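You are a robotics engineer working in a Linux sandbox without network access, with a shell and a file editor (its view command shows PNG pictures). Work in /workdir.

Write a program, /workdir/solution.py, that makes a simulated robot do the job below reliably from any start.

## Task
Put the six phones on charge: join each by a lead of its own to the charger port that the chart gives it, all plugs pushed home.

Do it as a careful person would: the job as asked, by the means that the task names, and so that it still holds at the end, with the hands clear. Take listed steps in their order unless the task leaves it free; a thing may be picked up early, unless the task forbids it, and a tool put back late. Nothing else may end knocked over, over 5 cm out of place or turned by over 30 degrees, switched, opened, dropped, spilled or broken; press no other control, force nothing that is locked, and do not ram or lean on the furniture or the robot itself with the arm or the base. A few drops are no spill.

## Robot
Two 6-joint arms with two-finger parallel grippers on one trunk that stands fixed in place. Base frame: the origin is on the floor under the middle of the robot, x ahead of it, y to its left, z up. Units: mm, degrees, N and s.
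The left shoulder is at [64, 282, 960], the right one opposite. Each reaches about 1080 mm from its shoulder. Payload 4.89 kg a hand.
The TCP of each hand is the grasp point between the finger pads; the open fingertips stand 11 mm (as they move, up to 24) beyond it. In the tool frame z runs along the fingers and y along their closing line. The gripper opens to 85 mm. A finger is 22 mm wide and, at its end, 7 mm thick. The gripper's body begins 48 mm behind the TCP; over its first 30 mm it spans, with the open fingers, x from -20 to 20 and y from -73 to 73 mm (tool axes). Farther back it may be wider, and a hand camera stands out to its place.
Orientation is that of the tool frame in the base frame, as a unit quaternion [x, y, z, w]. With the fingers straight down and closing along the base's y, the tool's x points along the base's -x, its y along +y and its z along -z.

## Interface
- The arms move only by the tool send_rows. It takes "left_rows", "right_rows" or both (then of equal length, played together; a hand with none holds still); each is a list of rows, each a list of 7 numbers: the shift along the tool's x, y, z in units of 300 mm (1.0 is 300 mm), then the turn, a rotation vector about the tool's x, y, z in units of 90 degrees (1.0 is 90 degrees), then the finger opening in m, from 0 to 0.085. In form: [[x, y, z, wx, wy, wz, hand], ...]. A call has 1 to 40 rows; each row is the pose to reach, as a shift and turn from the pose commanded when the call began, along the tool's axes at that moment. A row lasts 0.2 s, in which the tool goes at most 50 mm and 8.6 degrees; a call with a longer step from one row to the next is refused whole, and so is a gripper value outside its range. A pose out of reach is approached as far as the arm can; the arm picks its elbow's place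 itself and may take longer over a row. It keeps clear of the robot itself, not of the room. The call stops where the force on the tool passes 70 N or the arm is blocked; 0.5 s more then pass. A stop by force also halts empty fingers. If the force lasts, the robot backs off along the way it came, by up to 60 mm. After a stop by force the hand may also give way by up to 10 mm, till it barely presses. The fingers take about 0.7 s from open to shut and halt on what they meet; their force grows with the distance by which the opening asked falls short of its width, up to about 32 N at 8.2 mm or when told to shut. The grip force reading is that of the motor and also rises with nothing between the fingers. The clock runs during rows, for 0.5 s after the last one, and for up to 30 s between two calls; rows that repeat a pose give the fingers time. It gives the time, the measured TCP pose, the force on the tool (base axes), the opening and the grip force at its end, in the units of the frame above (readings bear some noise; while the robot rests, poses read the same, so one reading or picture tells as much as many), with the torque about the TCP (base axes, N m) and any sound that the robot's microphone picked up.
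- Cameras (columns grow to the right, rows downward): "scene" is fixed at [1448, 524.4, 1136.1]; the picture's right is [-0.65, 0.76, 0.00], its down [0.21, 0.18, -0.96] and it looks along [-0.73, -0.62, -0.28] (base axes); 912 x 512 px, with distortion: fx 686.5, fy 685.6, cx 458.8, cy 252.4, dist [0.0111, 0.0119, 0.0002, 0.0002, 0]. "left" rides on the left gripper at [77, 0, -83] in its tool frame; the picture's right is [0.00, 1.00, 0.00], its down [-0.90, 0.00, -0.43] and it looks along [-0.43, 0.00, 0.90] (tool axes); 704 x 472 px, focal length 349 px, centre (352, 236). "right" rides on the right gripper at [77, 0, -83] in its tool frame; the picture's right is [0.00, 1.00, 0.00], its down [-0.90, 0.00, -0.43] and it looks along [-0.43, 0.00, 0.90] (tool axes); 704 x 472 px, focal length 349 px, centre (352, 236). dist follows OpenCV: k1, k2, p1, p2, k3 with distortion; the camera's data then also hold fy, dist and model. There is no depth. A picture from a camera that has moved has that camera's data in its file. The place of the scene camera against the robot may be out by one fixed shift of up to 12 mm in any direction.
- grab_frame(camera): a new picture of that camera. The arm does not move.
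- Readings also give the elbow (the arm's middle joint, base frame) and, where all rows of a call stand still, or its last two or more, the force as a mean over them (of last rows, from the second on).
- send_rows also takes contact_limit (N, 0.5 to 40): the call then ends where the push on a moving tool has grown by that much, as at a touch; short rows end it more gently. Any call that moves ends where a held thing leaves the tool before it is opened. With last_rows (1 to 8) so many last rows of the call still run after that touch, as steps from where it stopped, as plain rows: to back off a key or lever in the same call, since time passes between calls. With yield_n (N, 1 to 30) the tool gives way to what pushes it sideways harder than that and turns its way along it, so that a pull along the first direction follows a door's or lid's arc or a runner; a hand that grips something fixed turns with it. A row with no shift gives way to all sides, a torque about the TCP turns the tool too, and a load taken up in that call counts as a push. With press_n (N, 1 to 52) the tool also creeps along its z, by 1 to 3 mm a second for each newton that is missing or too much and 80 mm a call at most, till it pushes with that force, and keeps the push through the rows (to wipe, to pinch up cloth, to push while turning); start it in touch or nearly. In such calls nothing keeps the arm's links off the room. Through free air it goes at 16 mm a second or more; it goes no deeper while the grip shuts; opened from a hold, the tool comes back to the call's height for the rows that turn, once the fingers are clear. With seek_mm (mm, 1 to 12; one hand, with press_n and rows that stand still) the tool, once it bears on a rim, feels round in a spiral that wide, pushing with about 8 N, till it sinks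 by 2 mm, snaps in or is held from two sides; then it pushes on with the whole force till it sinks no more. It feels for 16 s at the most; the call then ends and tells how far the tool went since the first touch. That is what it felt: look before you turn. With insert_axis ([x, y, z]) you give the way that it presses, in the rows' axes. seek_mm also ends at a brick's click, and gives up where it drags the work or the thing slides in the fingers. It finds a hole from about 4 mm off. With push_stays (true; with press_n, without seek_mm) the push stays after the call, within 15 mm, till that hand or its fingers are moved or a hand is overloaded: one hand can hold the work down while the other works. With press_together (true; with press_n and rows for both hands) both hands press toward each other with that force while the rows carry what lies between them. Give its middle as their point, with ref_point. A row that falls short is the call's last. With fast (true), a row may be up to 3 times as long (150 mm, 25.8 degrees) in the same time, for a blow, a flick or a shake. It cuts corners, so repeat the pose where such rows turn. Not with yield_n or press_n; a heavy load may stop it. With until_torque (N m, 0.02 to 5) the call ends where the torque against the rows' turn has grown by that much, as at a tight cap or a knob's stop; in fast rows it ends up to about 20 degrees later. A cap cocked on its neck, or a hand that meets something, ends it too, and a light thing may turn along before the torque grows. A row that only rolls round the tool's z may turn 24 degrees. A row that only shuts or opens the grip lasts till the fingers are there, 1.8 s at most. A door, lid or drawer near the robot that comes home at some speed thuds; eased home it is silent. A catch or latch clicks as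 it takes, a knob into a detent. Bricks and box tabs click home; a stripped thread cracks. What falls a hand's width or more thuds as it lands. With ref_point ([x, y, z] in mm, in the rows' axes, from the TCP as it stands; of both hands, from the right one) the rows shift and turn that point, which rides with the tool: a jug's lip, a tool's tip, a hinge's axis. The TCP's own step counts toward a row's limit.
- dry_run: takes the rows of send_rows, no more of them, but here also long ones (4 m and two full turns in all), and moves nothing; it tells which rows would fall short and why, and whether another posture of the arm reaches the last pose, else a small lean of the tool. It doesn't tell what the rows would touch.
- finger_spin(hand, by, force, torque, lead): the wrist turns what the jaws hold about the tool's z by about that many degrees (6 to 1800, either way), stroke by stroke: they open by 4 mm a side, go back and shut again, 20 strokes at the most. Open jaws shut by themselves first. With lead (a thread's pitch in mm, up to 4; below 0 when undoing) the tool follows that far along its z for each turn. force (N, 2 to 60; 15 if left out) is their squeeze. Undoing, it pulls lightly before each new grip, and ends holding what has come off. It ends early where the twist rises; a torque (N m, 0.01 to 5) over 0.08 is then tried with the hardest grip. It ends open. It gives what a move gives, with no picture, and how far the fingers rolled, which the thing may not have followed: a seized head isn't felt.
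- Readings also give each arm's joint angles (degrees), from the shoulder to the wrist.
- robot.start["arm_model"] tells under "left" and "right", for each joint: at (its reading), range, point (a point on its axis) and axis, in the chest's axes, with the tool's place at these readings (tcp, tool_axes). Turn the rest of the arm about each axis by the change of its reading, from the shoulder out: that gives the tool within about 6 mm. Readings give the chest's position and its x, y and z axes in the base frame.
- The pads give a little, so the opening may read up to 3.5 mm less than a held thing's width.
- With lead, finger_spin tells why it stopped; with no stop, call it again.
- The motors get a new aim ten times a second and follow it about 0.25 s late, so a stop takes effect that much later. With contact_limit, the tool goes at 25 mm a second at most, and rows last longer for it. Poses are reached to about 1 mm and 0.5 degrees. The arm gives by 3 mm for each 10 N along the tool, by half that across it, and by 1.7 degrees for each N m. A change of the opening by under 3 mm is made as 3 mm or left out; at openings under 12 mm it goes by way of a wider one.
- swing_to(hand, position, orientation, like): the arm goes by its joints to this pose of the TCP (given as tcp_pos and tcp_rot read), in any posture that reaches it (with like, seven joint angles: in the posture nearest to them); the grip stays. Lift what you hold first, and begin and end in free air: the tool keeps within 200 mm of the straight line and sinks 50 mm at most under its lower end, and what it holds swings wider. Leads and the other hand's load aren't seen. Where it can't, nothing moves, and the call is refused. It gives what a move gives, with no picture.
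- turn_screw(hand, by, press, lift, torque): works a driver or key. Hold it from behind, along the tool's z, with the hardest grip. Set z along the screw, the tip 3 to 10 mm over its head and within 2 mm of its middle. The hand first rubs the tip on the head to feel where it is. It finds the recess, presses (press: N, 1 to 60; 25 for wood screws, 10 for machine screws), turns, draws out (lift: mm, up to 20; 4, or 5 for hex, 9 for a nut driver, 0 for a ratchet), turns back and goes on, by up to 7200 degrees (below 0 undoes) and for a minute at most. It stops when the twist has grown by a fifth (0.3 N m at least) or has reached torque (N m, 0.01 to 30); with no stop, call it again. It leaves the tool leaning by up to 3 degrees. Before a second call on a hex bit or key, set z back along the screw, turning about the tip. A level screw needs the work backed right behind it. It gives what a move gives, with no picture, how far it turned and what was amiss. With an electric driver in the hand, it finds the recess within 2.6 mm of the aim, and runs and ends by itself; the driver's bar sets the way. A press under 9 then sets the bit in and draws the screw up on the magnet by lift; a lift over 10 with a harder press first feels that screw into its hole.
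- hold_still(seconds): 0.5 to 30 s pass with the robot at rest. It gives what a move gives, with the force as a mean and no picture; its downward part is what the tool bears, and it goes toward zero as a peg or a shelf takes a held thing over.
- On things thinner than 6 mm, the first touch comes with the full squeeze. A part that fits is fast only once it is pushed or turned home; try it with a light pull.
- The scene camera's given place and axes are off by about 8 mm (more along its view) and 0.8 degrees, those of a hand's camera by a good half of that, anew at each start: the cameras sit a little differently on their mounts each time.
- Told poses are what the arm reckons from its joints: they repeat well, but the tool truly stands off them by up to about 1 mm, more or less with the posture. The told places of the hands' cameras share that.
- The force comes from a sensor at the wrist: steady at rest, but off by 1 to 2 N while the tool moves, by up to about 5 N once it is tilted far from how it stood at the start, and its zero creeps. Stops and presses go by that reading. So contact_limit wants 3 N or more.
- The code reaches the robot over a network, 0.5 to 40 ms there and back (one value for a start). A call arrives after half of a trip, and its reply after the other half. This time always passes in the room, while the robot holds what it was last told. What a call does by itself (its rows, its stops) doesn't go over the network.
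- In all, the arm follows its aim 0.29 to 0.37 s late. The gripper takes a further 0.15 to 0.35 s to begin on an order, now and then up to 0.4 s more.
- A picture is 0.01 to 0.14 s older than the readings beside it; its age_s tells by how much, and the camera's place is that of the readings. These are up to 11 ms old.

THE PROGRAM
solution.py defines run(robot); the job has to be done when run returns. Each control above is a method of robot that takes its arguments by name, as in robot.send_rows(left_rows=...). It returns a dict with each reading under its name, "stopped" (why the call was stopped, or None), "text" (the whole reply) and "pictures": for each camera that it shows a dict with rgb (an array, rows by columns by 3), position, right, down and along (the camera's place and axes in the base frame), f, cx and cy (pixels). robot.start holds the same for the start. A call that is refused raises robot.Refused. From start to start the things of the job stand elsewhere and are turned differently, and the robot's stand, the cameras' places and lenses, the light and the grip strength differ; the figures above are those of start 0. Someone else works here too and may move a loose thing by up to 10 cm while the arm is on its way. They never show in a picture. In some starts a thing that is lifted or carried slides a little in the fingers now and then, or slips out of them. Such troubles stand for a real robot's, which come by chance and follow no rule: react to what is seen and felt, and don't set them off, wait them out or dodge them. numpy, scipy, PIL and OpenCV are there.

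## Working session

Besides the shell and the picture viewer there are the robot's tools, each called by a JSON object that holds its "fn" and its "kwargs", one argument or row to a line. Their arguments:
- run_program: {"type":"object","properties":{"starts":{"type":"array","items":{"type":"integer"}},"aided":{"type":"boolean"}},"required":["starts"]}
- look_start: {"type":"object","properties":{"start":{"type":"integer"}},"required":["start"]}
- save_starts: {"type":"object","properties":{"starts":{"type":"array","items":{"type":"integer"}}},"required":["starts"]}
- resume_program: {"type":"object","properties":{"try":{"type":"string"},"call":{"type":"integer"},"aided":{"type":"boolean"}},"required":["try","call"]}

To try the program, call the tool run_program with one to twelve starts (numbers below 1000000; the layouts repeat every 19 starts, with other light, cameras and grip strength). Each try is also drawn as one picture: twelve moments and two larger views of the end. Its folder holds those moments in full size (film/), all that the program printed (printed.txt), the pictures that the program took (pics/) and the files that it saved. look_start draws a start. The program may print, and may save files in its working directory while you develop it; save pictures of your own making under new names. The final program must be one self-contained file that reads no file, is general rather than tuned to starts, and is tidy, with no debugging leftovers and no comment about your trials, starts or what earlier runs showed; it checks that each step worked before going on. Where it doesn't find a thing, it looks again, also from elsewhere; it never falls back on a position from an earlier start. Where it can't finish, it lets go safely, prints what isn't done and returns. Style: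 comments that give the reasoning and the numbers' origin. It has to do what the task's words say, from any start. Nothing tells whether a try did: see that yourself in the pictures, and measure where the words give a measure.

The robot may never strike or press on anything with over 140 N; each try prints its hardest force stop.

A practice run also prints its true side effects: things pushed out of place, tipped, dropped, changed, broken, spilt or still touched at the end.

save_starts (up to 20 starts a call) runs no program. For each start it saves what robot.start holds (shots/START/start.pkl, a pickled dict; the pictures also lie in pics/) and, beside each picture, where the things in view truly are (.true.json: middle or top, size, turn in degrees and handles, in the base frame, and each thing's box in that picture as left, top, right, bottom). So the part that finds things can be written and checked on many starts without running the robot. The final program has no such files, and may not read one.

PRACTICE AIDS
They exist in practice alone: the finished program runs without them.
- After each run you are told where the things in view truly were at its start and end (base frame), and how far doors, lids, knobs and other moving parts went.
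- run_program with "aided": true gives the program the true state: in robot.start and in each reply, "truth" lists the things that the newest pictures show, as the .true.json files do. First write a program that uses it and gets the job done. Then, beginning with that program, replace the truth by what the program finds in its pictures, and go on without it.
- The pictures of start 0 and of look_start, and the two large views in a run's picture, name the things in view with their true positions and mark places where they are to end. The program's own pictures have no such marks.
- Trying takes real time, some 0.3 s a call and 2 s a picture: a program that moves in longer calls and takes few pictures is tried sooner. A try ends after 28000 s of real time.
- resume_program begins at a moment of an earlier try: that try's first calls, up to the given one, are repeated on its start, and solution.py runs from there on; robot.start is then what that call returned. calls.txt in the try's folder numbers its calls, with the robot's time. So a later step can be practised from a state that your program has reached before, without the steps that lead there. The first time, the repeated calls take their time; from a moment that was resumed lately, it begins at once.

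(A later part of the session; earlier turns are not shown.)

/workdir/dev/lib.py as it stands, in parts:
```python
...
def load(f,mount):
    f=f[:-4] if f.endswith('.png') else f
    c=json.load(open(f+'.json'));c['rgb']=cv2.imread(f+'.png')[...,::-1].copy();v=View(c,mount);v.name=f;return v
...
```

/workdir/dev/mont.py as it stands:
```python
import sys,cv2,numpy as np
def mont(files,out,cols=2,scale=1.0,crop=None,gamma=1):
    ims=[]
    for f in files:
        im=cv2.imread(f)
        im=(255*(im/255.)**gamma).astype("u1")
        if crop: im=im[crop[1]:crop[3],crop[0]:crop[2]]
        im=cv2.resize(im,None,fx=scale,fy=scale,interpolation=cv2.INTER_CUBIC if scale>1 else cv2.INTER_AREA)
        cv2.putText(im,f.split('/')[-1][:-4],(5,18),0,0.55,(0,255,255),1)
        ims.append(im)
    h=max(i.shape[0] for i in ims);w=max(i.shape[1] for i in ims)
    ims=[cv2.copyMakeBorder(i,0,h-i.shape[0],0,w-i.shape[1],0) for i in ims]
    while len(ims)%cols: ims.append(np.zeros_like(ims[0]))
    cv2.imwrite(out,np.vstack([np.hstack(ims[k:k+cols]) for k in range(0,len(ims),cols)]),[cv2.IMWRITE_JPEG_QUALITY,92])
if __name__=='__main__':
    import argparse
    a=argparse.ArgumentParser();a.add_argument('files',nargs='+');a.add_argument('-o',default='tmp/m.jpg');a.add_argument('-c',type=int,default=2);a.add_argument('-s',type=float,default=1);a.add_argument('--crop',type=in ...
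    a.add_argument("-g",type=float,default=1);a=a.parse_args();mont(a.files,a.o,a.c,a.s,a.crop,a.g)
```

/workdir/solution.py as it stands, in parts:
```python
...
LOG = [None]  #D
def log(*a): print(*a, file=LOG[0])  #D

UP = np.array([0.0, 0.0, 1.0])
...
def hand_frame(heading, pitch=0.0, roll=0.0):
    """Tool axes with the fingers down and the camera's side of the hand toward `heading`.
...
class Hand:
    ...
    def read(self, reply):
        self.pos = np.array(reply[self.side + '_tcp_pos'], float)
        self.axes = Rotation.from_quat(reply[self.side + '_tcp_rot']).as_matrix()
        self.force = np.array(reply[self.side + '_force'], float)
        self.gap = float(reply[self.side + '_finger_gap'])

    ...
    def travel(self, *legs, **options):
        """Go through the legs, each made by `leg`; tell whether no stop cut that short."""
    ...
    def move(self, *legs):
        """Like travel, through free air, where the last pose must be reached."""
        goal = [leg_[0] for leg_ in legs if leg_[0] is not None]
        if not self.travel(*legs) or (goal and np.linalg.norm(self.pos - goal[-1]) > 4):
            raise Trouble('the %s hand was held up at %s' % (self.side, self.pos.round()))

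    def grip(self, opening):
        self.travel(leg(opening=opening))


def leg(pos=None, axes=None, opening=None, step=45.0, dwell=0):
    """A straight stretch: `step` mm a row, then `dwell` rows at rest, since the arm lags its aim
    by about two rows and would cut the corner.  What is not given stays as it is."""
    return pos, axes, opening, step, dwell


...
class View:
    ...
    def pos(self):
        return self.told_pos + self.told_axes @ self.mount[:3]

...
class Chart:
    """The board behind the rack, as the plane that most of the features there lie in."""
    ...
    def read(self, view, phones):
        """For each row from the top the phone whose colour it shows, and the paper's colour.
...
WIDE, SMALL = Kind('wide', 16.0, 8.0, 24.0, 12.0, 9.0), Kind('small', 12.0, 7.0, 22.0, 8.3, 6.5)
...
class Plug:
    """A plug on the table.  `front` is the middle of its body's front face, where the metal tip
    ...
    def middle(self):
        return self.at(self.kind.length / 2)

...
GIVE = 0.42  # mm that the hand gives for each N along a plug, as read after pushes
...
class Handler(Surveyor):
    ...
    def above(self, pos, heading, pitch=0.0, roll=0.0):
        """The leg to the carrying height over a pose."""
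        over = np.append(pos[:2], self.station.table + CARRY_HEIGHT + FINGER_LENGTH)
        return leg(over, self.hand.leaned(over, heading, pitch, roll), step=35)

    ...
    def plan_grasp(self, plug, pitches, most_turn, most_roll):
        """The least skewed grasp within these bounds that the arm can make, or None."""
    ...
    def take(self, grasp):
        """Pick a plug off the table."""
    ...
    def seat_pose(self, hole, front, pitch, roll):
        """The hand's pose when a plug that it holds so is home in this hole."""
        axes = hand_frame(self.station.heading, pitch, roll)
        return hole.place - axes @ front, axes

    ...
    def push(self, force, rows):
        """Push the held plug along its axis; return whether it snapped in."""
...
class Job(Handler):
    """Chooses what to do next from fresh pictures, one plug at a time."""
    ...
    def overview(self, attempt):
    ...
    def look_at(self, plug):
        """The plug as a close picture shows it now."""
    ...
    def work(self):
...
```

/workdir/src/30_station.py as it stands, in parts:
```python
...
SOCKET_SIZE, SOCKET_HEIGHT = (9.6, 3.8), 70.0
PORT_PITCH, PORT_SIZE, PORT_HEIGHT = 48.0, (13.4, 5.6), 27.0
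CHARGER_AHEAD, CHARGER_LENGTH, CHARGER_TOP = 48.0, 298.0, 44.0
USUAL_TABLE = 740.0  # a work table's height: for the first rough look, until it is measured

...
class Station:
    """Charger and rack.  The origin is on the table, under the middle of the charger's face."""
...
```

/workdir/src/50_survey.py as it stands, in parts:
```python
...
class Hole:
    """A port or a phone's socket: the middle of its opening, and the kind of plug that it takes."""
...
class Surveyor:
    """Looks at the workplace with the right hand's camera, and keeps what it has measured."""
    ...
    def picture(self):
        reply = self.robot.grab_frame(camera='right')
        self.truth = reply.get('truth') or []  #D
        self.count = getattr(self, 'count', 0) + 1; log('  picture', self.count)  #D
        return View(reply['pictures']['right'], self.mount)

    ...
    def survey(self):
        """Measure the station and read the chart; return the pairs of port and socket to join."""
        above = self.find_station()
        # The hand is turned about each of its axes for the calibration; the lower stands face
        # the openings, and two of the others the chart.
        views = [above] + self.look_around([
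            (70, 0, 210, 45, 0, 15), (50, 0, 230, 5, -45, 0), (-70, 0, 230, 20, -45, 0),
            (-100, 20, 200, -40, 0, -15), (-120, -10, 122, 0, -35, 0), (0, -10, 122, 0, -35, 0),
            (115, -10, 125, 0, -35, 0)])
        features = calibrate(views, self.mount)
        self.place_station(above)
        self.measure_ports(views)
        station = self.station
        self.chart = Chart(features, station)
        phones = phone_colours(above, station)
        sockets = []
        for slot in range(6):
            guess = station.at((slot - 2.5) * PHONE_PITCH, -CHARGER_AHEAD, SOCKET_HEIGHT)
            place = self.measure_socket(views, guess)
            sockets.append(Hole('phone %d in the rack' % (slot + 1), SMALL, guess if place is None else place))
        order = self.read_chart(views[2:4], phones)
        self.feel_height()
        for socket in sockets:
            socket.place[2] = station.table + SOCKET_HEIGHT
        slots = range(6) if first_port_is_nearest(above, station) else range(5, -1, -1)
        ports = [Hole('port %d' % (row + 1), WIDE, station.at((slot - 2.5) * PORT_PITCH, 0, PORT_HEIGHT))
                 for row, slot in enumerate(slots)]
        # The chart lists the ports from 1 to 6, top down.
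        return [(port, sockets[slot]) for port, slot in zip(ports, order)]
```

```bash
cd /workdir; grep -v -E "^    [rl] |picture|^overview|^ports|^socket|^rack|^calib|^chart|^inks" runs/015_start0/log.txt | cut -c1-170 | head -135
```

```text
station [794.7 -78.  741.2] 89.95741991010321
felt -1.208333333333485
pitches [('port 1', [10, 15]), ('phone 5 in the rack', [0, 5, 10, 15]), ('port 2', [0, 5, 10, 15]), ('phone 3 in the rack', [0, 5, 10, 15]), ('port 3', [0, 5, 10, 15]), (
===== port 6 phone 2 in the rack
close wb(677.8,55.6,85 q0.72)
take wb(677.8,55.6,85 q0.72) 0 0 0
hold [-14.4   0.   21.1] 16.0
insert port 6 [674.7 -63.5 788.1] [0. 0. 0.]
  try 0 0 depth 5.0 False
  hard depth 11.4 True
SEATED port 6 (0, 0) off [ 0.5 -2.1 -1. ] F [ 2.5 -1.4 -3.4]
ends [sb(632.8,57.3,63 q0.70), sb(887.6,-38.6,87 q0.68), sb(752.7,17.6,82 q0.65), sb(939.9,147.0,314 q0.41)] [[13.3  6.8  6.5  4.1]
 [ 7.   6.8  6.5  4.1]
 [ 7.  12.4  6.5  4.1]]
close sb(633.6,57.4,64 q0.70)
take sb(633.6,57.4,64 q0.70) 0 0 0
hold [-13.6   0.   21.6] 12.0
insert phone 2 in the rack [ 677.6 -112.4  831.6] [0. 0. 0.]
  try 0 0 depth 2.5 False
  hard depth 7.9 True
SEATED phone 2 in the rack (0, 0) off [ 0.4 -1.2 -0.1] F [ 0.1  1.1 -1.5]
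===== port 5 phone 1 in the rack
close ww(736.6,-53.9,87 q0.72)
   truth wide white plug [0.  1.4 0. ] 87.0 90
take ww(736.6,-53.9,87 q0.72) 0 0 0
hold [-14.2   0.   21.3] 16.0
insert port 5 [722.7 -63.7 788.3] [0. 0. 0.]
  try 0 0 depth 4.6 False
  hard depth 11.1 True
SEATED port 5 (0, 0) off [ 0.1 -1.9 -1. ] F [ 0.   0.8 -4. ]
ends [sw(698.1,-52.0,92 q0.73), sw(988.3,-45.2,115 q0.72), sw(817.1,-46.5,92 q0.69), sw(800.0,65.5,288 q0.42), sw(759.4,98.7,243 q0.41), sw(940.4,147.5,313 q0.41), sw(927
 [ 7.3  7.2 16.3  4.2  4.1  4.1  4.   3.9  3.7]
 [ 7.3 16.6  6.9  4.2  4.1  4.1  4.   3.9  3.7]]
close sw(698.6,-52.5,92 q0.75)
   truth small white plug [ 0.7  0.7 -1. ] 92.0 90
take sw(698.6,-52.5,92 q0.75) 0 0 0
hold [-14.1   0.   21.8] 12.0
insert phone 1 in the rack [ 599.9 -112.3  831.8] [0. 0. 0.]
  try 0 0 depth 2.7 False
  hard depth 7.8 True
SEATED phone 1 in the rack (0, 0) off [ 0.4 -0.7 -0.8] F [ 0.3 -2.9 -0.8]
===== port 4 phone 4 in the rack
close wb(788.9,9.9,81 q0.73)
   truth wide black plug [-0.   1.6  1. ] 81.0 86
take wb(788.9,9.9,81 q0.73) 0 0 0
hold [-14.4   0.   22.1] 16.0
insert port 4 [770.7 -63.7 789.1] [0. 0. 0.]
  try 0 0 depth 4.5 False
  hard depth 7.0 False
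  try 1 0 depth 4.7 False
  hard depth 6.7 False
  try -1 0 depth 4.3 False
  hard depth 6.8 False
  try 0 1 depth 1.9 False
  try 0 -1 depth 5.0 False
  hard depth 11.0 True
SEATED port 4 (0, -1) off [ 0.1 -1.7 -1.1] F [0.  0.6 1.9]
ends [sb(728.8,-13.0,85 q0.70), sb(886.9,-38.6,86 q0.68), sb(939.5,147.1,314 q0.41)] [[12.3  6.8  4.1]
 [ 7.  12.4  4.1]]
close sb(729.5,-13.0,86 q0.73)
   truth small black plug [ 0.   1.3 -1. ] 86.0 90
take sb(729.5,-13.0,86 q0.73) 0 0 0
hold [-14.    0.   21.9] 12.0
insert phone 4 in the rack [ 833.9 -112.3  831.9] [ 0.   0.  -0.8]
  try 0 0 depth 3.5 False
  hard depth 8.4 True
SEATED phone 4 in the rack (0, 0) off [ 0.  -1.5 -1.1] F [ 0.7  1.  -0.2]
===== port 2 phone 3 in the rack
close ww(850.9,-41.9,95 q0.73)
   truth wide white plug [0.7 1.4 0. ] 95.0 90
take ww(850.9,-41.9,95 q0.73) 0 0 0
hold [-13.9   0.   21.6] 16.0
insert port 2 [866.7 -64.2 788.6] [ 0.   0.  -0.8]
  try 0 0 depth 3.9 False
  hard depth 10.5 True
SEATED port 2 (0, 0) off [ 0.3 -1.3 -1.2] F [ 0.9  0.2 -0.5]
ends [sw(817.8,-48.1,80 q0.74), sw(989.0,-45.4,115 q0.72), sw(831.3,41.7,69 q0.50), sw(892.6,59.8,251 q0.42), sw(830.4,20.3,259 q0.41), sw(935.9,64.9,110 q0.40), sw(601.0
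 [ 7.4 16.6 13.7  4.2  4.1  4.   3.7  3.5]]
close sw(817.9,-47.6,80 q0.76)
   truth small white plug [-0.2  0.9 -1. ] 79.0 90
take sw(817.9,-47.6,80 q0.76) 0 0 0
hold [-13.7   0.   21.8] 12.0
insert phone 3 in the rack [ 755.6 -112.3  831.8] [ 0.   0.  -0.8]
  try 0 0 depth 0.1 False
  try 1 0 depth 0.2 False
  try -1 0 depth -1.0 False
  try 0 1 depth 0.3 False
  try 0 -1 depth 0.5 False
  try 1 1 depth -0.8 False
  try -1 1 depth -1.2 False
  try 1 -1 depth 0.4 False
  try -1 -1 depth 0.7 False
  try 0 2 depth 0.7 False
TROUBLE the plug does not go into phone 3 in the rack
put down sw(817.9,-47.6,80 q0.76)
ends [sw(988.3,-45.2,115 q0.72), sw(816.4,-48.8,79 q0.61), sw(916.3,98.4,84 q0.42), sw(821.7,-11.9,73 q0.41), sw(894.7,60.6,249 q0.41), sw(935.8,63.7,110 q0.40), sw(847.9
 [16.7  6.1  4.2 13.1  4.1  4.   3.9 12.9  3.6]]
close sw(817.2,-48.5,80 q0.63)
   truth small white plug [-0.5  0.9  0. ] 79.0 84
take sw(817.2,-48.5,80 q0.63) 0 0 0
hold [-14.4   0.   25.6] 12.0
insert phone 3 in the rack [ 755.6 -111.6  835.6] [ 0.   0.  -0.8]
  try 0 0 depth 0.3 False
  try 1 0 depth -0.2 False
  try -1 0 depth -1.0 False
  try 0 1 depth 0.0 False
  try 0 -1 depth 0.5 False
  try 1 1 depth -0.9 False
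  try -1 1 depth -0.9 False
  try 1 -1 depth 0.1 False
  try -1 -1 depth -0.9 False
  try 0 2 depth -0.8 False
TROUBLE the plug does not go into phone 3 in the rack
put down sw(817.2,-48.5,80 q0.63)
ends [sw(988.8,-45.1,115 q0.70), sw(816.6,-55.4,77 q0.67), sw(891.5,67.3,254 q0.46), sw(898.9,105.4,262 q0.41), sw(935.5,65.6,109 q0.39), sw(601.3,58.4,253 q0.39), sw(836
 [16.4  6.7  4.6  4.1  3.9  3.9  3.8  3.7  3.7]]
close sw(816.0,-54.2,78 q0.62)
   truth small white plug [0.4 0.7 1. ] 79.0 79
take sw(816.0,-54.2,78 q0.62) 0 0 0
hold [-14.3   0.   22. ] 12.0
insert phone 3 in the rack [ 755.6 -111.8  832. ] [ 0.   0.  -0.8]
  try 0 0 depth 3.2 False
  hard depth 4.5 False
  try 1 0 depth 1.8 False
  try -1 0 depth 1.2 False
  try 0 1 depth 2.6 False
  hard depth 4.6 False
  try 0 -1 depth 2.5 False
  hard depth 7.5 True
SEATED phone 3 in the rack (0, -1) off [-0.  -0.7 -0.8] F [0.1 1.6 2.3]
===== port 3 phone 6 in the rack
close wb(934.4,-49.5,96 q0.73)
   truth wide black plug [-0.6  2.1  0. ] 96.0 90
take wb(934.4,-49.5,96 q0.73) 0 15 4
hold [-17.7   0.   20.8] 16.0
```

```bash
cd /workdir; ls -l --time-style=full-iso runs/015_start0/pics | sed -n '2p;$p' | cut -c30-; grep -v -E "^    [rl] |^overview|^ports|^socket|^rack|^calib|^chart|^inks|^ends|^ \[|truth" runs/015_start0/log.txt | awk '/===== port 3/{f=1} f' | awk '/picture/{printf "[%s] ",$2;next} /  try/{printf "%s ",$5;next} /hard depth/{printf "(%s) ",$3;next} {print}' | cut -c1-150 | head -70
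```

```text
92 1970-01-01 00:00:00.000000000 +0000 000_left.json
91 1970-01-01 00:00:00.000000000 +0000 958_right.png
===== port 3 phone 6 in the rack
[31] [32] close wb(934.4,-49.5,96 q0.73)
take wb(934.4,-49.5,96 q0.73) 0 15 4
hold [-17.7   0.   20.8] 16.0
insert port 3 [818.7 -66.3 791.7] [ 0.   0.  -1.6]
4.2 (4.7) 4.1 (4.6) 1.8 4.2 (4.8) 1.8 2.0 2.3 (2.6) 4.0 (5.7) 2.3 (2.5) 2.0 TROUBLE the plug does not go into port 3
put down wb(934.4,-49.5,96 q0.73)
[33] [34] close wb(934.1,-49.0,97 q0.73)
take wb(934.1,-49.0,97 q0.73) -5 15 4
hold [-18.    0.   20.8] 16.3
insert port 3 [818.7 -66.1 791.8] [ 0.   0.  -1.6]
4.7 (5.2) 4.7 (5.1) 2.3 (2.5) 4.8 (5.2) 2.4 (2.8) 4.9 (5.3) 3.1 (3.4) 2.3 (2.7) 2.5 (2.9) 3.5 (3.8) TROUBLE the plug does not go into port 3
put down wb(934.1,-49.0,97 q0.73)
[35] [36] close ww(1017.7,-28.3,128 q0.76)
[37] close sw(987.5,-45.7,121 q0.77)
[38] close wb(933.2,-49.1,95 q0.74)
take wb(933.2,-49.1,95 q0.74) 0 15 4
hold [-17.9   0.   21. ] 16.0
put down wb(837.6,-44.9,80 q1.00)
[39] [40] close wb(835.1,-45.5,76 q0.71)
take wb(835.1,-45.5,76 q0.71) 0 0 0
hold [-14.1   0.   21.7] 16.0
insert port 3 [818.7 -64.  788.7] [ 0.   0.  -1.6]
3.6 (4.3) 3.4 (5.2) 1.0 3.5 (3.8) 1.5 3.4 (4.8) 0.9 1.2 0.8 3.3 (3.8) TROUBLE the plug does not go into port 3
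put down wb(835.1,-45.5,76 q0.71)
[41] [42] close wb(835.2,-46.5,74 q0.71)
take wb(835.2,-46.5,74 q0.71) 0 0 0
hold [-13.9   0.   21.4] 16.0
insert port 3 [818.7 -64.2 788.4] [ 0.   0.  -1.6]
1.2 3.0 (3.3) 0.9 3.1 (3.4) 0.9 3.3 (3.6) 0.9 1.1 0.9 3.2 (3.4) TROUBLE the plug does not go into port 3
put down wb(835.2,-46.5,74 q0.71)
[43] [44] close wb(834.9,-47.7,73 q0.70)
take wb(834.9,-47.7,73 q0.70) 0 0 0
hold [-14.4   0.   21.1] 16.0
insert port 3 [818.7 -63.7 788.1] [ 0.   0.  -1.6]
1.4 3.2 (3.5) 1.1 3.6 (3.8) 1.3 3.6 (3.8) 1.3 1.3 1.1 3.3 (3.6) TROUBLE the plug does not go into port 3
put down wb(834.9,-47.7,73 q0.70)
[45] [46] close ww(1016.7,-27.2,132 q0.74)
[47] close sw(989.5,-48.6,129 q0.77)
TROUBLE the small plug at [983. -40. 744.] is out of reach
[48] [49] close wb(835.1,-49.4,73 q0.70)
take wb(835.1,-49.4,73 q0.70) 0 0 0
TROUBLE something lies beside the wide plug
[50] [51] close ww(1016.0,-26.8,132 q0.74)
[52] close sw(989.6,-48.9,129 q0.78)
TROUBLE the small plug at [983. -40. 744.] is out of reach
[53] [54] close ww(1016.2,-26.7,132 q0.74)
[55] close sw(989.0,-48.9,128 q0.77)
TROUBLE the small plug at [982. -40. 744.] is out of reach
===== port 1 phone 5 in the rack
[56] [57] close ww(1016.4,-26.7,133 q0.73)
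[58] close sw(989.2,-48.8,129 q0.77)
TROUBLE the small plug at [982. -40. 744.] is out of reach
[59] [60] close wb(826.5,-48.2,70 q0.70)
take wb(826.5,-48.2,70 q0.70) 0 10 0
hold [-16.6   0.   20.5] 16.0
insert port 1 [914.7 -65.4 790.1] [ 0.   0.  -1.6]
1.0 0.9 0.6 2.8 (3.1) 0.9 3.1 (3.4) 0.7 0.7 0.5 3.0 (3.3) TROUBLE the plug does not go into port 1
put down wb(826.5,-48.2,70 q0.70)
[61] [62] close ww(1015.2,-26.1,130 q0.77)
[63] close sw(988.5,-48.1,127 q0.77)
TROUBLE the small plug at [982. -39. 744.] is out of reach
[64] [65] close wb(826.7,-49.8,70 q0.69)
take wb(826.7,-49.8,70 q0.69) 0 10 0
hold [-16.9   0.   19.9] 16.0
insert port 1 [914.7 -64.9 789.6] [ 0.   0.  -1.6]
4.3 (4.6) 2.3 (2.7) 4.2 (4.4) 4.8 (5.0) 1.8 4.4 (4.7) 2.2 2.0 1.7 4.4 (4.6) TROUBLE the plug does not go into port 1
put down wb(826.7,-49.8,70 q0.69)
[66] [67] close ww(1014.7,-25.8,132 q0.77)
[68] close sw(988.5,-48.0,126 q0.77)
```

View /workdir/runs/015_start0/film.png

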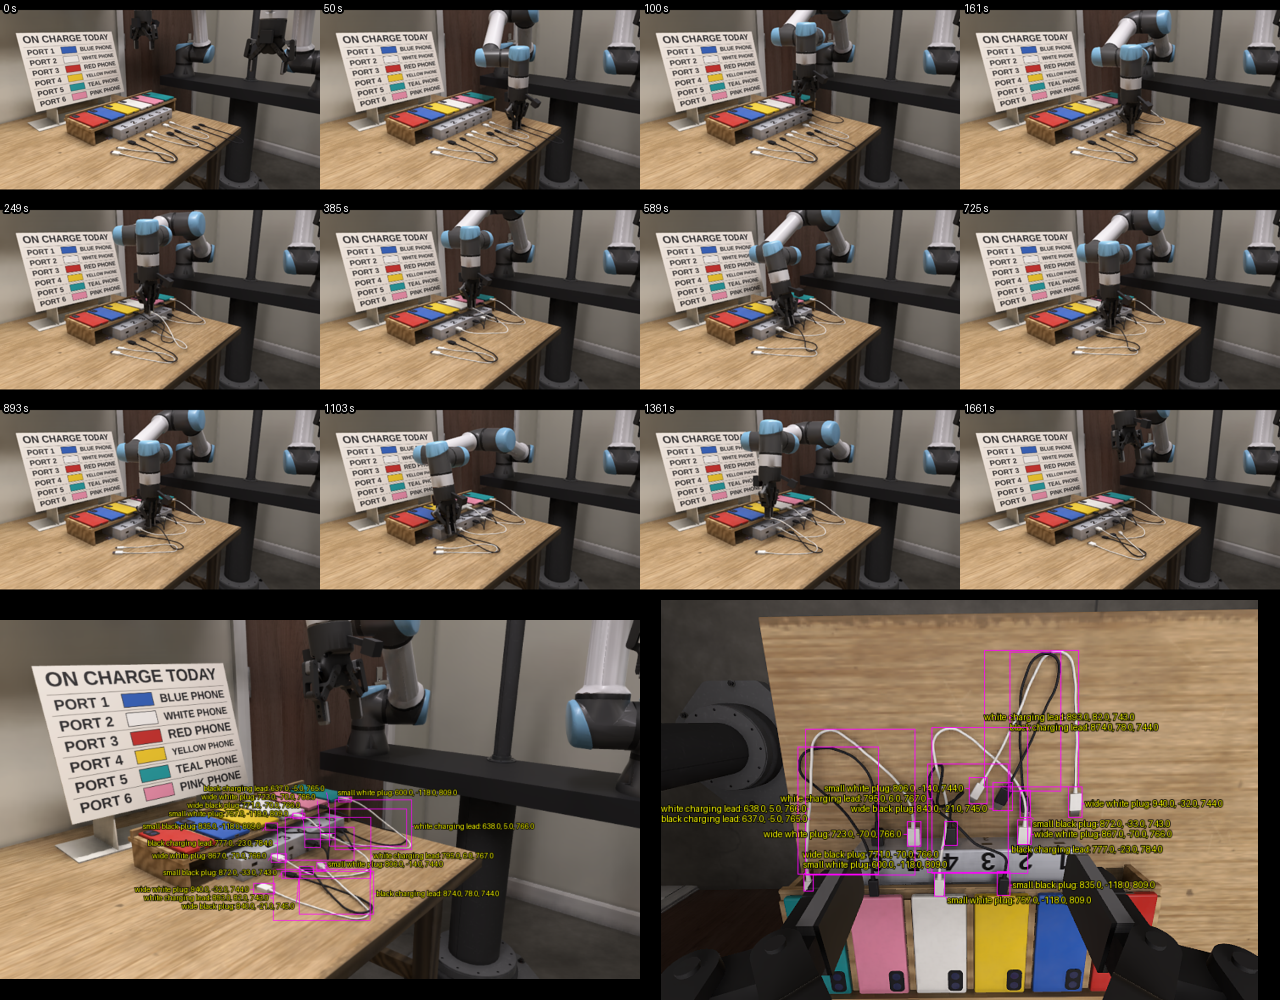

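```bash
cd /workdir; awk '/picture 42/{f=1} /picture 43/{f=0} f' runs/015_start0/log.txt | cut -c1-130 | head -42; awk '/insert port 5/{f=1} /SEATED port 5/{f=0} f' runs/015_start0/log.txt | cut -c1-130; grep -n "grab_frame" runs/015_start0/calls.txt | sed -n '31,32p;41,42p' | cut -c1-80; head -c 600 runs/015_start0/calls.txt
```

```text
  picture 42
close wb(835.2,-46.5,74 q0.71)
   truth wide black plug [-0.2  1.3  1. ] 75.0 78
take wb(835.2,-46.5,74 q0.71) 0 0 0
    r 8 aim [839.  -33.1 782.7] at [839.  -33.  782.6] F [ 0.3 -0.5  0.7] gap 0.0 t 774.7  
    r 3 aim [839.  -33.1 774.7] at [839.  -33.2 774.6] F [ 0.1 -0.5  0.5] gap 0.0 t 776.0  
    r 1 aim [839.  -33.1 774.7] at [839.  -33.2 774.5] F [-0.4 -0.3  0.2] gap 23.9 t 777.5  
    r 5 aim [839.  -33.1 765.2] at [839.  -33.1 765.1] F [ 0.3 -0.5  0.5] gap 23.9 t 779.2  
    r 1 aim [839.  -33.1 765.2] at [839.1 -33.2 765.4] F [ 0.4 -0.7  1.1] gap 16.0 t 780.5  
hold [-13.9   0.   21.4] 16.0
    r 5 aim [839.1 -33.2 856.8] at [838.6 -33.  856.7] F [ 0.2 -0.2 -0.3] gap 16.0 t 782.3  
insert port 3 [818.7 -64.2 788.4] [ 0.   0.  -1.6]
    r 7 aim [818.7 -21.2 786.8] at [819.  -20.9 786.4] F [ 0.1 -0.3  0.1] gap 16.0 t 784.4  
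    r 6 aim [818.7 -51.2 786.8] at [818.8 -51.  786.9] F [-0.4  0.  -0.4] gap 16.0 t 786.3  
    r 7 aim [818.7 -51.1 786.8] at [818.3 -56.4 786.6] F [ 0.7 11.7 -0.6] gap 16.0 t 788.4  
  try 0 0 depth 1.2 False
    r 3 aim [818.3 -51.2 786.6] at [818.1 -50.7 786.5] F [-0.2 -0.9 -0.1] gap 16.0 t 789.7  
    r 3 aim [820.3 -51.2 786.8] at [820.9 -50.8 786.5] F [-0.4  0.   0.1] gap 16.0 t 791.0  
    r 7 aim [820.5 -51.1 786.7] at [819.7 -58.2 788.4] F [-1.   9.6  3.8] gap 16.0 t 793.1  
  try 1 0 depth 3.0 False
    r 6 aim [819.7 -62.2 788.4] at [819.5 -58.5 788.6] F [ 1.4 20.5  2.4] gap 16.0 t 795.1  
  hard depth 3.3 False
    r 4 aim [819.5 -51.2 788.6] at [820.9 -51.6 786.2] F [-0.3 -0.4 -0.2] gap 16.0 t 796.6  
    r 3 aim [817.1 -51.2 786.8] at [816.5 -50.6 787.2] F [ 0.4 -0.1 -0.5] gap 16.0 t 797.9  
    r 7 aim [816.9 -51.  786.9] at [816.5 -56.1 787.3] F [ 1.   9.6 -0.7] gap 16.0 t 800.0  
  try -1 0 depth 0.9 False
    r 3 aim [816.5 -51.2 787.3] at [816.9 -51.6 787.1] F [ 0.  -0.2  0.4] gap 16.0 t 801.3  
    r 3 aim [818.7 -51.2 788.4] at [819.1 -51.1 788.1] F [ 0.4 -0.4 -0.2] gap 16.0 t 802.6  
    r 7 aim [818.8 -51.2 788.3] at [818.7 -58.3 788.6] F [ 2.2 10.5 -0.6] gap 16.0 t 804.7  
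  try 0 1 depth 3.1 False
    r 6 aim [818.7 -62.7 788.6] at [818.5 -58.6 788.8] F [ 4.8 22.8 -1.6] gap 16.0 t 806.7  
  hard depth 3.4 False
    r 4 aim [818.5 -51.2 788.8] at [819.2 -49.6 788.5] F [ 0.3 -0.3  0.5] gap 16.0 t 808.2  
    r 3 aim [818.7 -51.2 785.2] at [818.8 -51.3 785.2] F [0.3 0.1 0.2] gap 16.0 t 809.5  
    r 7 aim [818.7 -51.2 785.2] at [818.3 -56.1 785.3] F [ 0.2  9.3 -0.4] gap 16.0 t 811.6  
  try 0 -1 depth 0.9 False
    r 3 aim [818.3 -51.2 785.3] at [818.  -51.2 784.9] F [ 0.  -0.4 -0.3] gap 16.0 t 812.9  
    r 3 aim [820.3 -51.2 788.4] at [821.  -51.2 788. ] F [-0.3 -0.4 -0.6] gap 16.0 t 814.2  
    r 7 aim [820.5 -51.2 788.3] at [819.7 -58.5 788.4] F [-1.4  9.7  0.8] gap 16.0 t 816.3  
  try 1 1 depth 3.3 False
    r 6 aim [819.7 -62.6 788.4] at [819.5 -58.8 788.5] F [ 1.1 20.8  0.9] gap 16.0 t 818.2  
  hard depth 3.6 False
insert port 5 [722.7 -63.7 788.3] [0. 0. 0.]
    r 5 aim [722.7 -20.7 788.3] at [722.8 -20.9 788.5] F [0.1 0.3 0.1] gap 16.0 t 111.7  
    r 6 aim [722.7 -50.7 788.3] at [723.  -50.6 788.2] F [0.3 0.2 0.1] gap 16.0 t 113.6  
    r 7 aim [722.8 -50.7 788.3] at [722.8 -59.3 787.5] F [ 3.3 10.9 -4.3] gap 16.0 t 115.8  
  try 0 0 depth 4.6 False
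    r 6 aim [722.8 -63.9 787.5] at [722.6 -65.8 787.5] F [ 3.2 12.4 -4.5] gap 16.0 t 117.7  ['heard: snap']
  hard depth 11.1 True
    r 3 aim [722.6 -65.8 787.5] at [722.8 -65.6 787.3] F [ 0.   0.8 -4. ] gap 16.0 t 119.0  
285:285 466.0 s grab_frame
287:287 469.9 s grab_frame
462:462 767.4 s grab_frame
464:464 772.1 s grab_frame
1 1.9 s send_rows
2 4.7 s send_rows
3 6.8 s send_rows
4 6.8 s grab_frame
5 9.8 s send_rows
6 9.8 s grab_frame
7 12.5 s send_rows
8 12.5 s grab_frame
9 14.1 s send_rows
10 14.1 s grab_frame
11 17.0 s send_rows
12 17.0 s grab_frame
13 19.6 s send_rows
14 19.6 s grab_frame
15 21.1 s send_rows
16 21.1 s grab_frame
17 22.6 s send_rows
18 22.7 s grab_frame
19 27.1 s send_rows
20 27.1 s grab_frame
21 28.8 s send_rows
22 28.8 s grab_frame
23 32.1 s send_rows
24 34.2 s send_rows
25 35.3 s send_rows
26 37.6 s send_rows
27 37.6 s grab_frame
28 41.8 s send_rows
29 41.8 s grab_frame
30 44.1 s send_rows
31 
```

```bash
cd /workdir
cat > dev/debug.py <<'E'


class Counting:
    def __init__(self, robot): self.r, self.n, self.start = robot, 0, robot.start
    def __getattr__(self, name):
        def call(**kw):
            self.n += 1
            return getattr(self.r, name)(**kw)
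        return call
def dump(job):
    st = job.station
    pickle.dump(dict(n=job.robot.n, mount=job.mount, station=(st.origin, st.heading, st.cast), chart=job.chart.__dict__,
        holes=[(h.name, h.kind.name, h.place, h.plug and (h.plug.front, h.plug.heading, h.plug.white, h.plug.score)) for h in job.holes],
        extra={k: v for k, v in job.__dict__.items() if k in ('bias', 'last_seen', 'failures')}), open('state_%03d.pkl' % job.robot.n, 'wb'))
def restore(job, path):
    D = pickle.load(open(path, 'rb')); job.mount[:] = D['mount']; job.station = Station(*D['station'][:2]); job.station.cast = D['station'][2]
    job.chart = Chart.__new__(Chart); job.chart.__dict__ = D['chart']; job.__dict__.update(D['extra']); holes = []
    for name, kind, place, plug in D['holes']:
        holes.append(Hole(name, WIDE if kind == 'wide' else SMALL, place)); holes[-1].plug = plug and Plug(holes[-1].kind, *plug)
    job.robot.n = D['n']; job.survey = lambda: list(zip(holes[::2], holes[1::2]))
def peek(job, tag=''):
    job.picture(); hand, hold = job.hand, job.hold
    if hold:
        c = hand.pos + hand.axes @ hold.front + (hold.kind.length - hold.kind.tip_length) / 2 * job.station.ahead
        for t in job.truth:
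            if t['name'].startswith(hold.kind.name) and np.linalg.norm(t['centre'] - c) < 14: log('   in hand', tag, t['centre'] - c, (t['yaw'] - 90) % 360, t['tilt'], t['foot_top_z'])
class Abort(Exception): pass
_step, _picture, _recover = Job.step, Surveyor.picture, Job.recover
def step(self, *a):
    dump(self); log('-- state', self.robot.n); return _step(self, *a)
def recover(self):
    self.n_troubles = getattr(self, 'n_troubles', 0) + 1
    if self.n_troubles > MAX_TROUBLES: self.picture(); raise Abort
    return _recover(self)
Job.step, Job.recover, Job.peek = step, recover, peek
MAX_TROUBLES = 5
def begin(robot):
    LOG[0] = open('log.txt', 'w', buffering=1)
    resumed = robot.start['clock'] > 0
    if 'arm_model' not in robot.start: robot.start['arm_model'] = {s: dict(point=[[60, y, 0]]) for s, y in (('left', 420), ('right', -420))}
    job = Job(Counting(robot))
    if resumed: restore(job, '/workdir/' + open('/workdir/dev/resume.txt').read().strip())
    return job
def run(robot):
    job = begin(robot)
    try: job.work()
    except Trouble as trouble: print('Stopped:', trouble)
    except Abort: print('ABORT')
    print('Not done:', [hole.name for hole in job.holes if not hole.plug], 'troubles', getattr(job, 'n_troubles', 0), [s for s in job.hand.sounds if 'snap' not in s])
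E
cat > dev/build.sh <<'E'
cd /workdir
if [ "$1" = final ]; then cat src/*.py | grep -v '#D$' > solution.py; else cat src/*.py dev/debug.py $1 > solution.py; fi
python -m py_compile solution.py
E
python - <<'E'
p='src/50_survey.py';s=open(p).read()
s=s.replace("self.count = getattr(self, 'count', 0) + 1; log('  picture', self.count)","log('  picture', self.robot.n)")
s=s.replace("socket.place[2] = station.table + SOCKET_HEIGHT","socket.place[2] = station.table + SOCKET_HEIGHT - AXIS_DROP").replace("PORT_PITCH, 0, PORT_HEIGHT))\n                 for row","PORT_PITCH, 0, PORT_HEIGHT - AXIS_DROP))\n                 for row")
open(p,'w').write(s)
p='src/30_station.py';s=open(p).read()
s=s.replace("USUAL_TABLE =","AXIS_DROP = 0.9  # a seated plug bears no load this far under the middle of the dark opening\nUSUAL_TABLE =")
open(p,'w').write(s)
E
cat > dev/x1.py <<'E'
def run(robot):
    job = begin(robot); pairs = job.survey(); job.holes = [h for p in pairs for h in p]; hand, st = job.hand, job.station; dump(job)
    top, plugs = job.overview(0)
    holes = {h.name: h for h in job.holes}
    for kind, hole, x in ((WIDE, holes['port 5'], 737), (SMALL, holes['phone 1 in the rack'], 699)):
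        plug = job.look_at(min((p for p in plugs if p.kind is kind), key=lambda p: abs(p.middle[0] - x)))
        job.take(job.plan_grasp(plug, [0], 0, 0)); hold = job.hold
        first = True
        for tilt, roll in ((0, 0), (-10, 0), (10, 0), (0, 7)):
            # hand tilted about the tip: tilt>0 (pitch) lowers the nose
            tip = hold.front - [kind.tip_length, 0, 0]
            axes = hand_frame(st.heading, tilt, roll); before = hole.place + 4 * st.ahead - axes @ tip
            if first: hand.move(job.above(before + 30 * st.ahead, st.heading), leg(before + 30 * st.ahead, axes)); first = False
            hand.move(leg(before, axes, step=8, dwell=2)); log('== tilt', tilt, 'roll', roll); job.peek()
            depth = lambda: -(hand.pos + hand.axes @ tip - hole.place) @ st.ahead
            s = job.push(10, 7); log('  soft %.1f' % depth(), s)
            if not s: s = job.push(18, 4); log('  hard %.1f' % depth(), s)
            job.peek('jam')
            base = hand.pos.copy()
            for name, dz, dr in (('down', -3.5, 0), ('up', 3.5, 0), ('roll+', 0, 6), ('roll-', 0, -6)):
                if s: break
                heard = len(hand.sounds); R = Rotation.from_rotvec(np.radians(dr) * st.ahead).as_matrix(); pivot = hole.place
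                p = pivot + R @ (base - pivot) + dz * UP; p += ((hand.aim - p) @ st.ahead) * st.ahead
                hand.travel(leg(p, R @ axes, step=1.2, dwell=2), press_n=18, insert_axis=[float(v) for v in hand.aim_axes.T @ -st.ahead])
                hand.aim = hand.pos - GIVE * (hand.force @ st.ahead) * st.ahead - 0.3 * hand.force[2] * UP
                s = any('snap' in t for t in hand.sounds[heard:]); log('  wiggle', name, '%.1f' % depth(), s); job.peek(name)
            hand.travel(leg(hand.pos, step=4, dwell=1))
            # reset: regrasp the seated plug squarely, pull out
            if s:
                hand.grip(kind.width + 12); seat, axes = job.seat_pose(hole, hold.front, 0, 0)
                hand.move(leg(seat - 1.5 * st.ahead, axes, step=4, dwell=2)); job.peek('free'); hand.grip(0)
            hand.travel(leg(hand.pos + 20 * st.ahead, step=3, dwell=1))
        job.recover()
        if kind is WIDE: top, plugs = job.overview(0)
E
sh dev/build.sh dev/x1.py
```

```text
(no output)
```

{"fn": "run_program", "kwargs": {
  "starts": [0],
  "aided": true
}}

```text
start 0: the program ran to its end; ended at 215 s after 169 calls; force stops 0; side effects: none; picture: runs/016_start0/film.png
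truly, at the start (base frame, mm): white charging lead middle [959.0, 71.0, 743.0]; wide white plug middle [1016.0, -26.0, 744.0], turned -160.0 degrees; small white plug middle [985.0, -38.0, 743.0], turned -156.0 degrees; black charging lead middle [918.0, 75.0, 743.0]; wide black plug middle [933.0, -40.0, 744.0], turned -174.0 degrees; small black plug middle [888.0, -30.0, 743.0], turned 176.0 degrees; white charging lead middle [819.0, 74.0, 743.0]; wide white plug middle [851.0, -33.0, 744.0], turned -174.0 degrees; small white plug middle [817.0, -38.0, 743.0], turned -178.0 degrees; black charging lead middle [786.0, 133.0, 743.0]; wide black plug middle [790.0, 19.0, 745.0], turned 170.0 degrees; small black plug middle [754.0, 27.0, 743.0], turned 171.0 degrees; white charging lead middle [724.0, 67.0, 742.0]; wide white plug middle [737.0, -45.0, 744.0], turned 177.0 degrees; small white plug middle [699.0, -43.0, 743.0], turned 177.0 degrees; black charging lead middle [669.0, 177.0, 741.0]
truly, at the end (base frame, mm): white charging lead middle [959.0, 71.0, 743.0]; wide white plug middle [1016.0, -26.0, 744.0], turned -160.0 degrees; small white plug middle [985.0, -38.0, 743.0], turned -156.0 degrees; black charging lead middle [918.0, 75.0, 743.0]; wide black plug middle [933.0, -40.0, 744.0], turned -174.0 degrees; small black plug middle [888.0, -30.0, 743.0], turned 176.0 degrees; white charging lead middle [819.0, 74.0, 743.0]; wide white plug middle [851.0, -33.0, 744.0], turned -174.0 degrees; small white plug middle [817.0, -38.0, 743.0], turned -178.0 degrees; black charging lead middle [786.0, 133.0, 743.0]; wide black plug middle [790.0, 19.0, 745.0], turned 170.0 degrees; small black plug middle [754.0, 27.0, 743.0], turned 171.0 degrees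; white charging lead middle [696.0, 64.0, 745.0]; wide white plug middle [740.0, -43.0, 744.0], turned -163.0 degrees; small white plug middle [697.0, -46.0, 743.0], turned -170.0 degrees; black charging lead middle [669.0, 176.0, 741.0]
```

```bash
cd /workdir; awk '/^== tilt/{f=1} f' runs/016_start0/log.txt | awk '/^    r/{l=$0;next} /picture/{printf "[%s]",$2;next} /soft|hard|wiggle/{sub(/.* at /,"",l);sub(/ gap.*/,"",l);print $0,l;next} /^overview/{next} {print}' | cut -c1-120
```

```text
== tilt 0 roll 0
[34]   in hand  [ 0.6  1.3 -0. ] 90.0 90 [762.0, 770.0]
  soft 4.6 False [722.9 -59.2 787.6] F [ 2.6 10.5 -2. ]
  hard 7.0 False [722.8 -61.7 787.7] F [ 3.2 15.3 -2.8]
[37]   in hand jam [ 0.2  1.8 -0.2] 90.0 89 [762.0, 771.0]
  wiggle down 11.2 True [722.7 -65.6 787.1] F [ 2.5 15.1  3.7]
[39]   in hand down [0.1 1.  0.2] 90.0 90 [762.0, 770.0]
[43]   in hand free [-0.1  0.9 -0.3] 90.0 91 [762.0, 770.0]
== tilt -10 roll 0
[47]   in hand  [-0.   1.1 -2. ] 90.0 100 [756.0, 770.0]
  soft 4.3 False [723.  -55.5 784.1] F [-1.6  9.5  2.1]
  hard 4.4 False [722.8 -55.8 784.4] F [ 3.  19.6  0.2]
[50]   in hand jam [ 0.1  1.3 -2.5] 90.0 99 [757.0, 770.0]
  wiggle down 4.3 False [722.9 -55.2 783.7] F [ 1.6 18.6  4.3]
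[52]   in hand down [ 0.1  1.3 -2.3] 90.0 101 [756.0, 770.0]
  wiggle up 4.7 False [723.  -55.7 784. ] F [ 2.7 17.6  0.4]
[54]   in hand up [ 0.1  1.6 -2.4] 90.0 101 [756.0, 770.0]
  wiggle roll+ 4.9 False [724.8 -56.  784.3] F [ 1.5 17.2  0. ]
[56]   in hand roll+ [-0.1  0.8 -1.7] 90.0 100 [757.0, 771.0]
  wiggle roll- 5.6 False [721.2 -56.5 784.6] F [ 7.1 18.2  1. ]
[58]   in hand roll- [ 0.   1.5 -2.2] 90.0 100 [757.0, 771.0]
== tilt 10 roll 0
[62]   in hand  [0.3 1.9 0.3] 90.0 79 [761.0, 776.0]
  soft 4.6 False [722.7 -63.3 791.7] F [ 2.4 10.4  0. ]
  hard 4.7 False [722.6 -63.5 791.8] F [ 3.4 17.7 -0.5]
[65]   in hand jam [0.2 1.7 0.8] 90.0 78 [762.0, 777.0]
  wiggle down 4.8 False [722.8 -63.2 791.5] F [ 2.6 18.2  4.7]
[67]   in hand down [0.1 1.7 0.9] 90.0 79 [762.0, 776.0]
  wiggle up 4.9 False [723.  -63.2 791.5] F [ 4.9 18.3 -4.6]
[69]   in hand up [0.  1.8 0.9] 90.0 79 [762.0, 776.0]
  wiggle roll+ 5.2 False [725.4 -63.7 791.7] F [ 4.5 18.2 -3.2]
[71]   in hand roll+ [0.1 2.2 0.6] 90.0 78 [761.0, 777.0]
  wiggle roll- 5.3 False [720.4 -63.6 791.7] F [ 5.4 17.2 -0.2]
[73]   in hand roll- [-0.8  2.3  0.5] 91.0 79 [761.0, 777.0]
== tilt 0 roll 7
[77]   in hand  [-0.1  2.  -0.8] 90.0 88 [760.0, 771.0]
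  soft 5.4 False [720.5 -60.  789.1] F [0.4 9.5 1.7]
  hard 5.5 False [720.4 -60.3 789.2] F [ 1.2 18.8  0.6]
[80]   in hand jam [-0.1  2.3 -0.8] 90.0 87 [761.0, 772.0]
  wiggle down 5.5 False [720.6 -59.8 788.8] F [ 0.1 17.6  6. ]
[82]   in hand down [-0.2  2.4 -1.7] 90.0 89 [761.0, 771.0]
  wiggle up 5.5 False [720.5 -59.9 788.9] F [ 3.4 17.7 -3.9]
[84]   in hand up [-0.1  2.4 -1.7] 90.0 88 [761.0, 772.0]
  wiggle roll+ 8.1 False [722.6 -62.5 789.1] F [ 2.6 15.1 -1.5]
[86]   in hand roll+ [-0.   3.  -0.8] 90.0 88 [762.0, 771.0]
  wiggle roll- 8.8 False [718.7 -63.1 788.7] F [ 5.3 16.9 -1.5]
[88]   in hand roll- [-0.2  2.6 -1.9] 90.0 89 [762.0, 771.0]
put down ww(736.6,-53.7,87 q0.72)
[97][99]close sw(699.1,-52.3,92 q0.74)
   truth small white plug [ 0.2  1.5 -1.1] 91.0 90
take sw(699.1,-52.3,92 q0.74) 0 0 0
hold [-14.6   0.   22. ] 12.0
== tilt 0 roll 0
[108]   in hand  [-0.3  0.9  0.2] 90.0 90 [805.0, 812.0]
  soft 3.7 False [ 600.4 -107.7  831.3] F [ 0.1  9.5 -1.6]
  hard 8.4 True [ 600.2 -112.4  831.5] F [-0.3  7.8 -1.2]
[111]   in hand jam [-0.2  1.  -0.3] 90.0 89 [806.0, 813.0]
[115]   in hand free [-0.2  0.1 -0.2] 90.0 90 [805.0, 812.0]
== tilt -10 roll 0
[119]   in hand  [-0.1  0.  -2.2] 90.0 102 [800.0, 812.0]
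  soft 2.9 False [ 599.8 -103.3  827.5] F [-0.3  9.2  0.1]
  hard 4.0 False [ 599.5 -104.6  827.9] F [ 1.7 18.4  0.3]
[122]   in hand jam [-0.7 -0.3 -2.4] 90.0 101 [800.0, 812.0]
  wiggle down 4.1 False [ 599.9 -104.3  827.4] F [-0.6 17.6  7. ]
[124]   in hand down [ 0.1 -0.2 -2.3] 90.0 102 [800.0, 812.0]
  wiggle up 4.1 False [ 599.7 -104.4  830.6] F [ 0.9 18.3 -0.1]
[126]   in hand up [ 0.4 -0.2 -2.4] 90.0 102 [803.0, 815.0]
  wiggle roll+ 4.3 False [ 601.7 -104.6  827.8] F [ 0.2 18.2  0.3]
[128]   in hand roll+ [-0.7 -0.  -2.7] 90.0 101 [800.0, 813.0]
  wiggle roll- 5.1 False [ 597.6 -105.3  827.7] F [ 2.3 16.6  0.7]
[130]   in hand roll- [-0.4  0.8 -2.7] 90.0 102 [800.0, 813.0]
== tilt 10 roll 0
[134]   in hand  [-0.   0.7  1.1] 90.0 82 [807.0, 817.0]
  soft 2.9 False [ 599.3 -111.2  834.2] F [ 0.9  9.1 -1.8]
  hard 4.5 False [ 599.3 -112.9  835.1] F [ 2.3 14.6 -1.6]
[137]   in hand jam [-0.5  0.2  1.3] 90.0 81 [806.0, 817.0]
  wiggle down 5.1 False [ 600.  -113.1  833.9] F [ 0.7 18.   2.5]
[139]   in hand down [-0.   0.8  1.4] 90.0 82 [805.0, 816.0]
  wiggle up 5.1 False [ 599.2 -113.2  837.6] F [ 4.1 19.7 -1.5]
[141]   in hand up [-0.3  0.8  0.7] 90.0 82 [809.0, 820.0]
  wiggle roll+ 5.6 False [ 602.2 -113.4  834.5] F [ 2.5 16.9 -1.9]
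[143]   in hand roll+ [0.4 1.3 0.5] 89.0 81 [805.0, 817.0]
  wiggle roll- 6.5 False [ 597.  -114.5  834.7] F [ 4.8 18.3 -0.4]
[145]   in hand roll- [-0.4  1.2  0.5] 91.0 80 [805.0, 817.0]
== tilt 0 roll 7
[149]   in hand  [-0.4  1.9 -1.4] 90.0 90 [804.0, 812.0]
  soft 4.0 False [ 597.6 -108.   831.7] F [2.1 8.3 0. ]
  hard 5.2 False [ 597.6 -109.4  831.9] F [ 0.8 17.6 -0.2]
[152]   in hand jam [-0.4  1.8 -0.8] 90.0 89 [805.0, 813.0]
  wiggle down 5.2 False [ 597.7 -109.1  831.6] F [ 1.1 18.9  5.5]
[154]   in hand down [-0.4  1.9 -0.7] 90.0 90 [805.0, 812.0]
  wiggle up 5.4 False [ 597.5 -109.2  833.1] F [ 1.1 18.1 -0.8]
[156]   in hand up [-0.2  2.  -1.2] 90.0 90 [806.0, 814.0]
  wiggle roll+ 9.4 True [ 600.  -113.1  832.6] F [ 0.5 13.7 -1.6]
[158]   in hand roll+ [-0.3  2.  -1.6] 90.0 90 [806.0, 813.0]
[162]   in hand free [-0.3  0.4 -0.7] 90.0 91 [805.0, 812.0]
put down sw(699.1,-52.3,92 q0.74)
```

```bash
cd /workdir; python dev/mont.py runs/016_start0/pics/034_right.png runs/016_start0/pics/108_right.png runs/016_start0/pics/043_right.png $(ls runs/011_start0/pics/*_right.png | sed -n '3,4p') runs/015_start0/pics/464_right.png -c 3 -s 1.3 --crop 200 100 520 440 -g 0.7 -o tmp/m.png
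```

```text
[ WARN:0@0.020] global loadsave.cpp:275 findDecoder imread_('runs/016_start0/pics/034_right.png'): can't open/read file: check file path/integrity
Traceback (most recent call last):
  File "/workdir/dev/mont.py", line 18, in <module>
    a.add_argument("-g",type=float,default=1);a=a.parse_args();mont(a.files,a.o,a.c,a.s,a.crop,a.g)
                                                               ~~~~^^^^^^^^^^^^^^^^^^^^^^^^^^^^^^^^
  File "/workdir/dev/mont.py", line 6, in mont
    im=(255*(im/255.)**gamma).astype("u1")
             ~~^~~~~
TypeError: unsupported operand type(s) for /: 'NoneType' and 'float'
```

View /workdir/tmp/m.png

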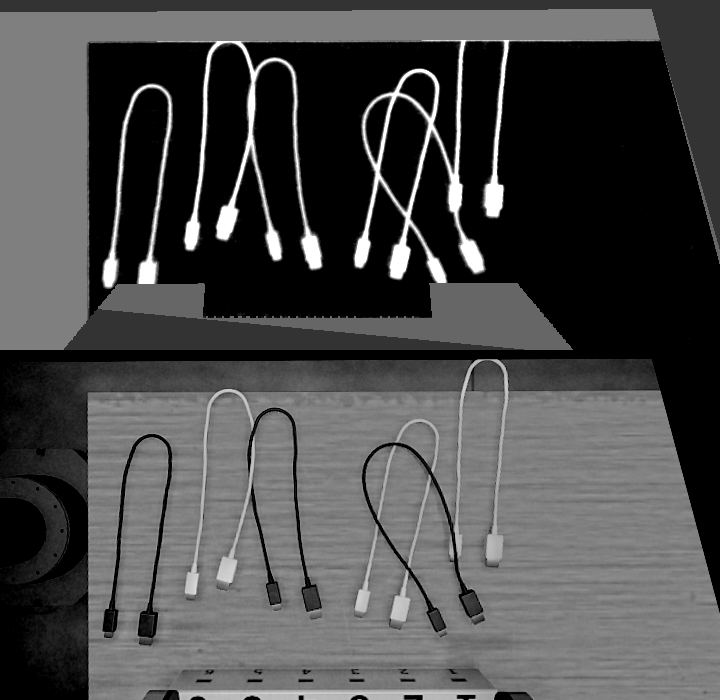

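```bash
cd /workdir; ls runs/016_start0/pics/*_right.png | xargs -n1 basename | tr '\n' ' ' | cut -c1-400; ls runs/015_start0/pics/*_right.png | wc -l; ls runs/015_start0/pics/*_right.png | xargs -n1 basename | cut -c1-3 | tr '\n' ' '; ls runs/011_start0/pics/*_right.png | xargs -n1 basename | cut -c1-3 | tr '\n' ' '
```

```text
000_right.png 005_right.png 007_right.png 010_right.png 012_right.png 014_right.png 017_right.png 019_right.png 021_right.png 028_right.png 030_right.png 041_right.png 045_right.png 047_right.png 052_right.png 057_right.png 061_right.png 063_right.png 065_right.png 068_right.png 070_right.png 075_right.png 079_right.png 081_right.png 083_right.png 086_right.png 088_right.png 093_right.png 097_righ
95
000 005 007 010 012 014 017 019 021 024 026 033 035 055 057 076 079 097 100 100 100 106 118 120 155 158 175 177 194 196 244 246 295 297 328 330 383 386 443 445 447 449 461 463 515 517 567 569 618 621 623 626 628 636 638 640 643 645 647 650 652 654 657 660 708 710 712 715 717 769 771 773 776 778 828 830 832 839 842 844 851 853 855 862 864 866 873 875 877 890 892 947 949 956 958 000 002 008 012 014 016 019 021 023 026 028 031 033 035 038 040 042 
```

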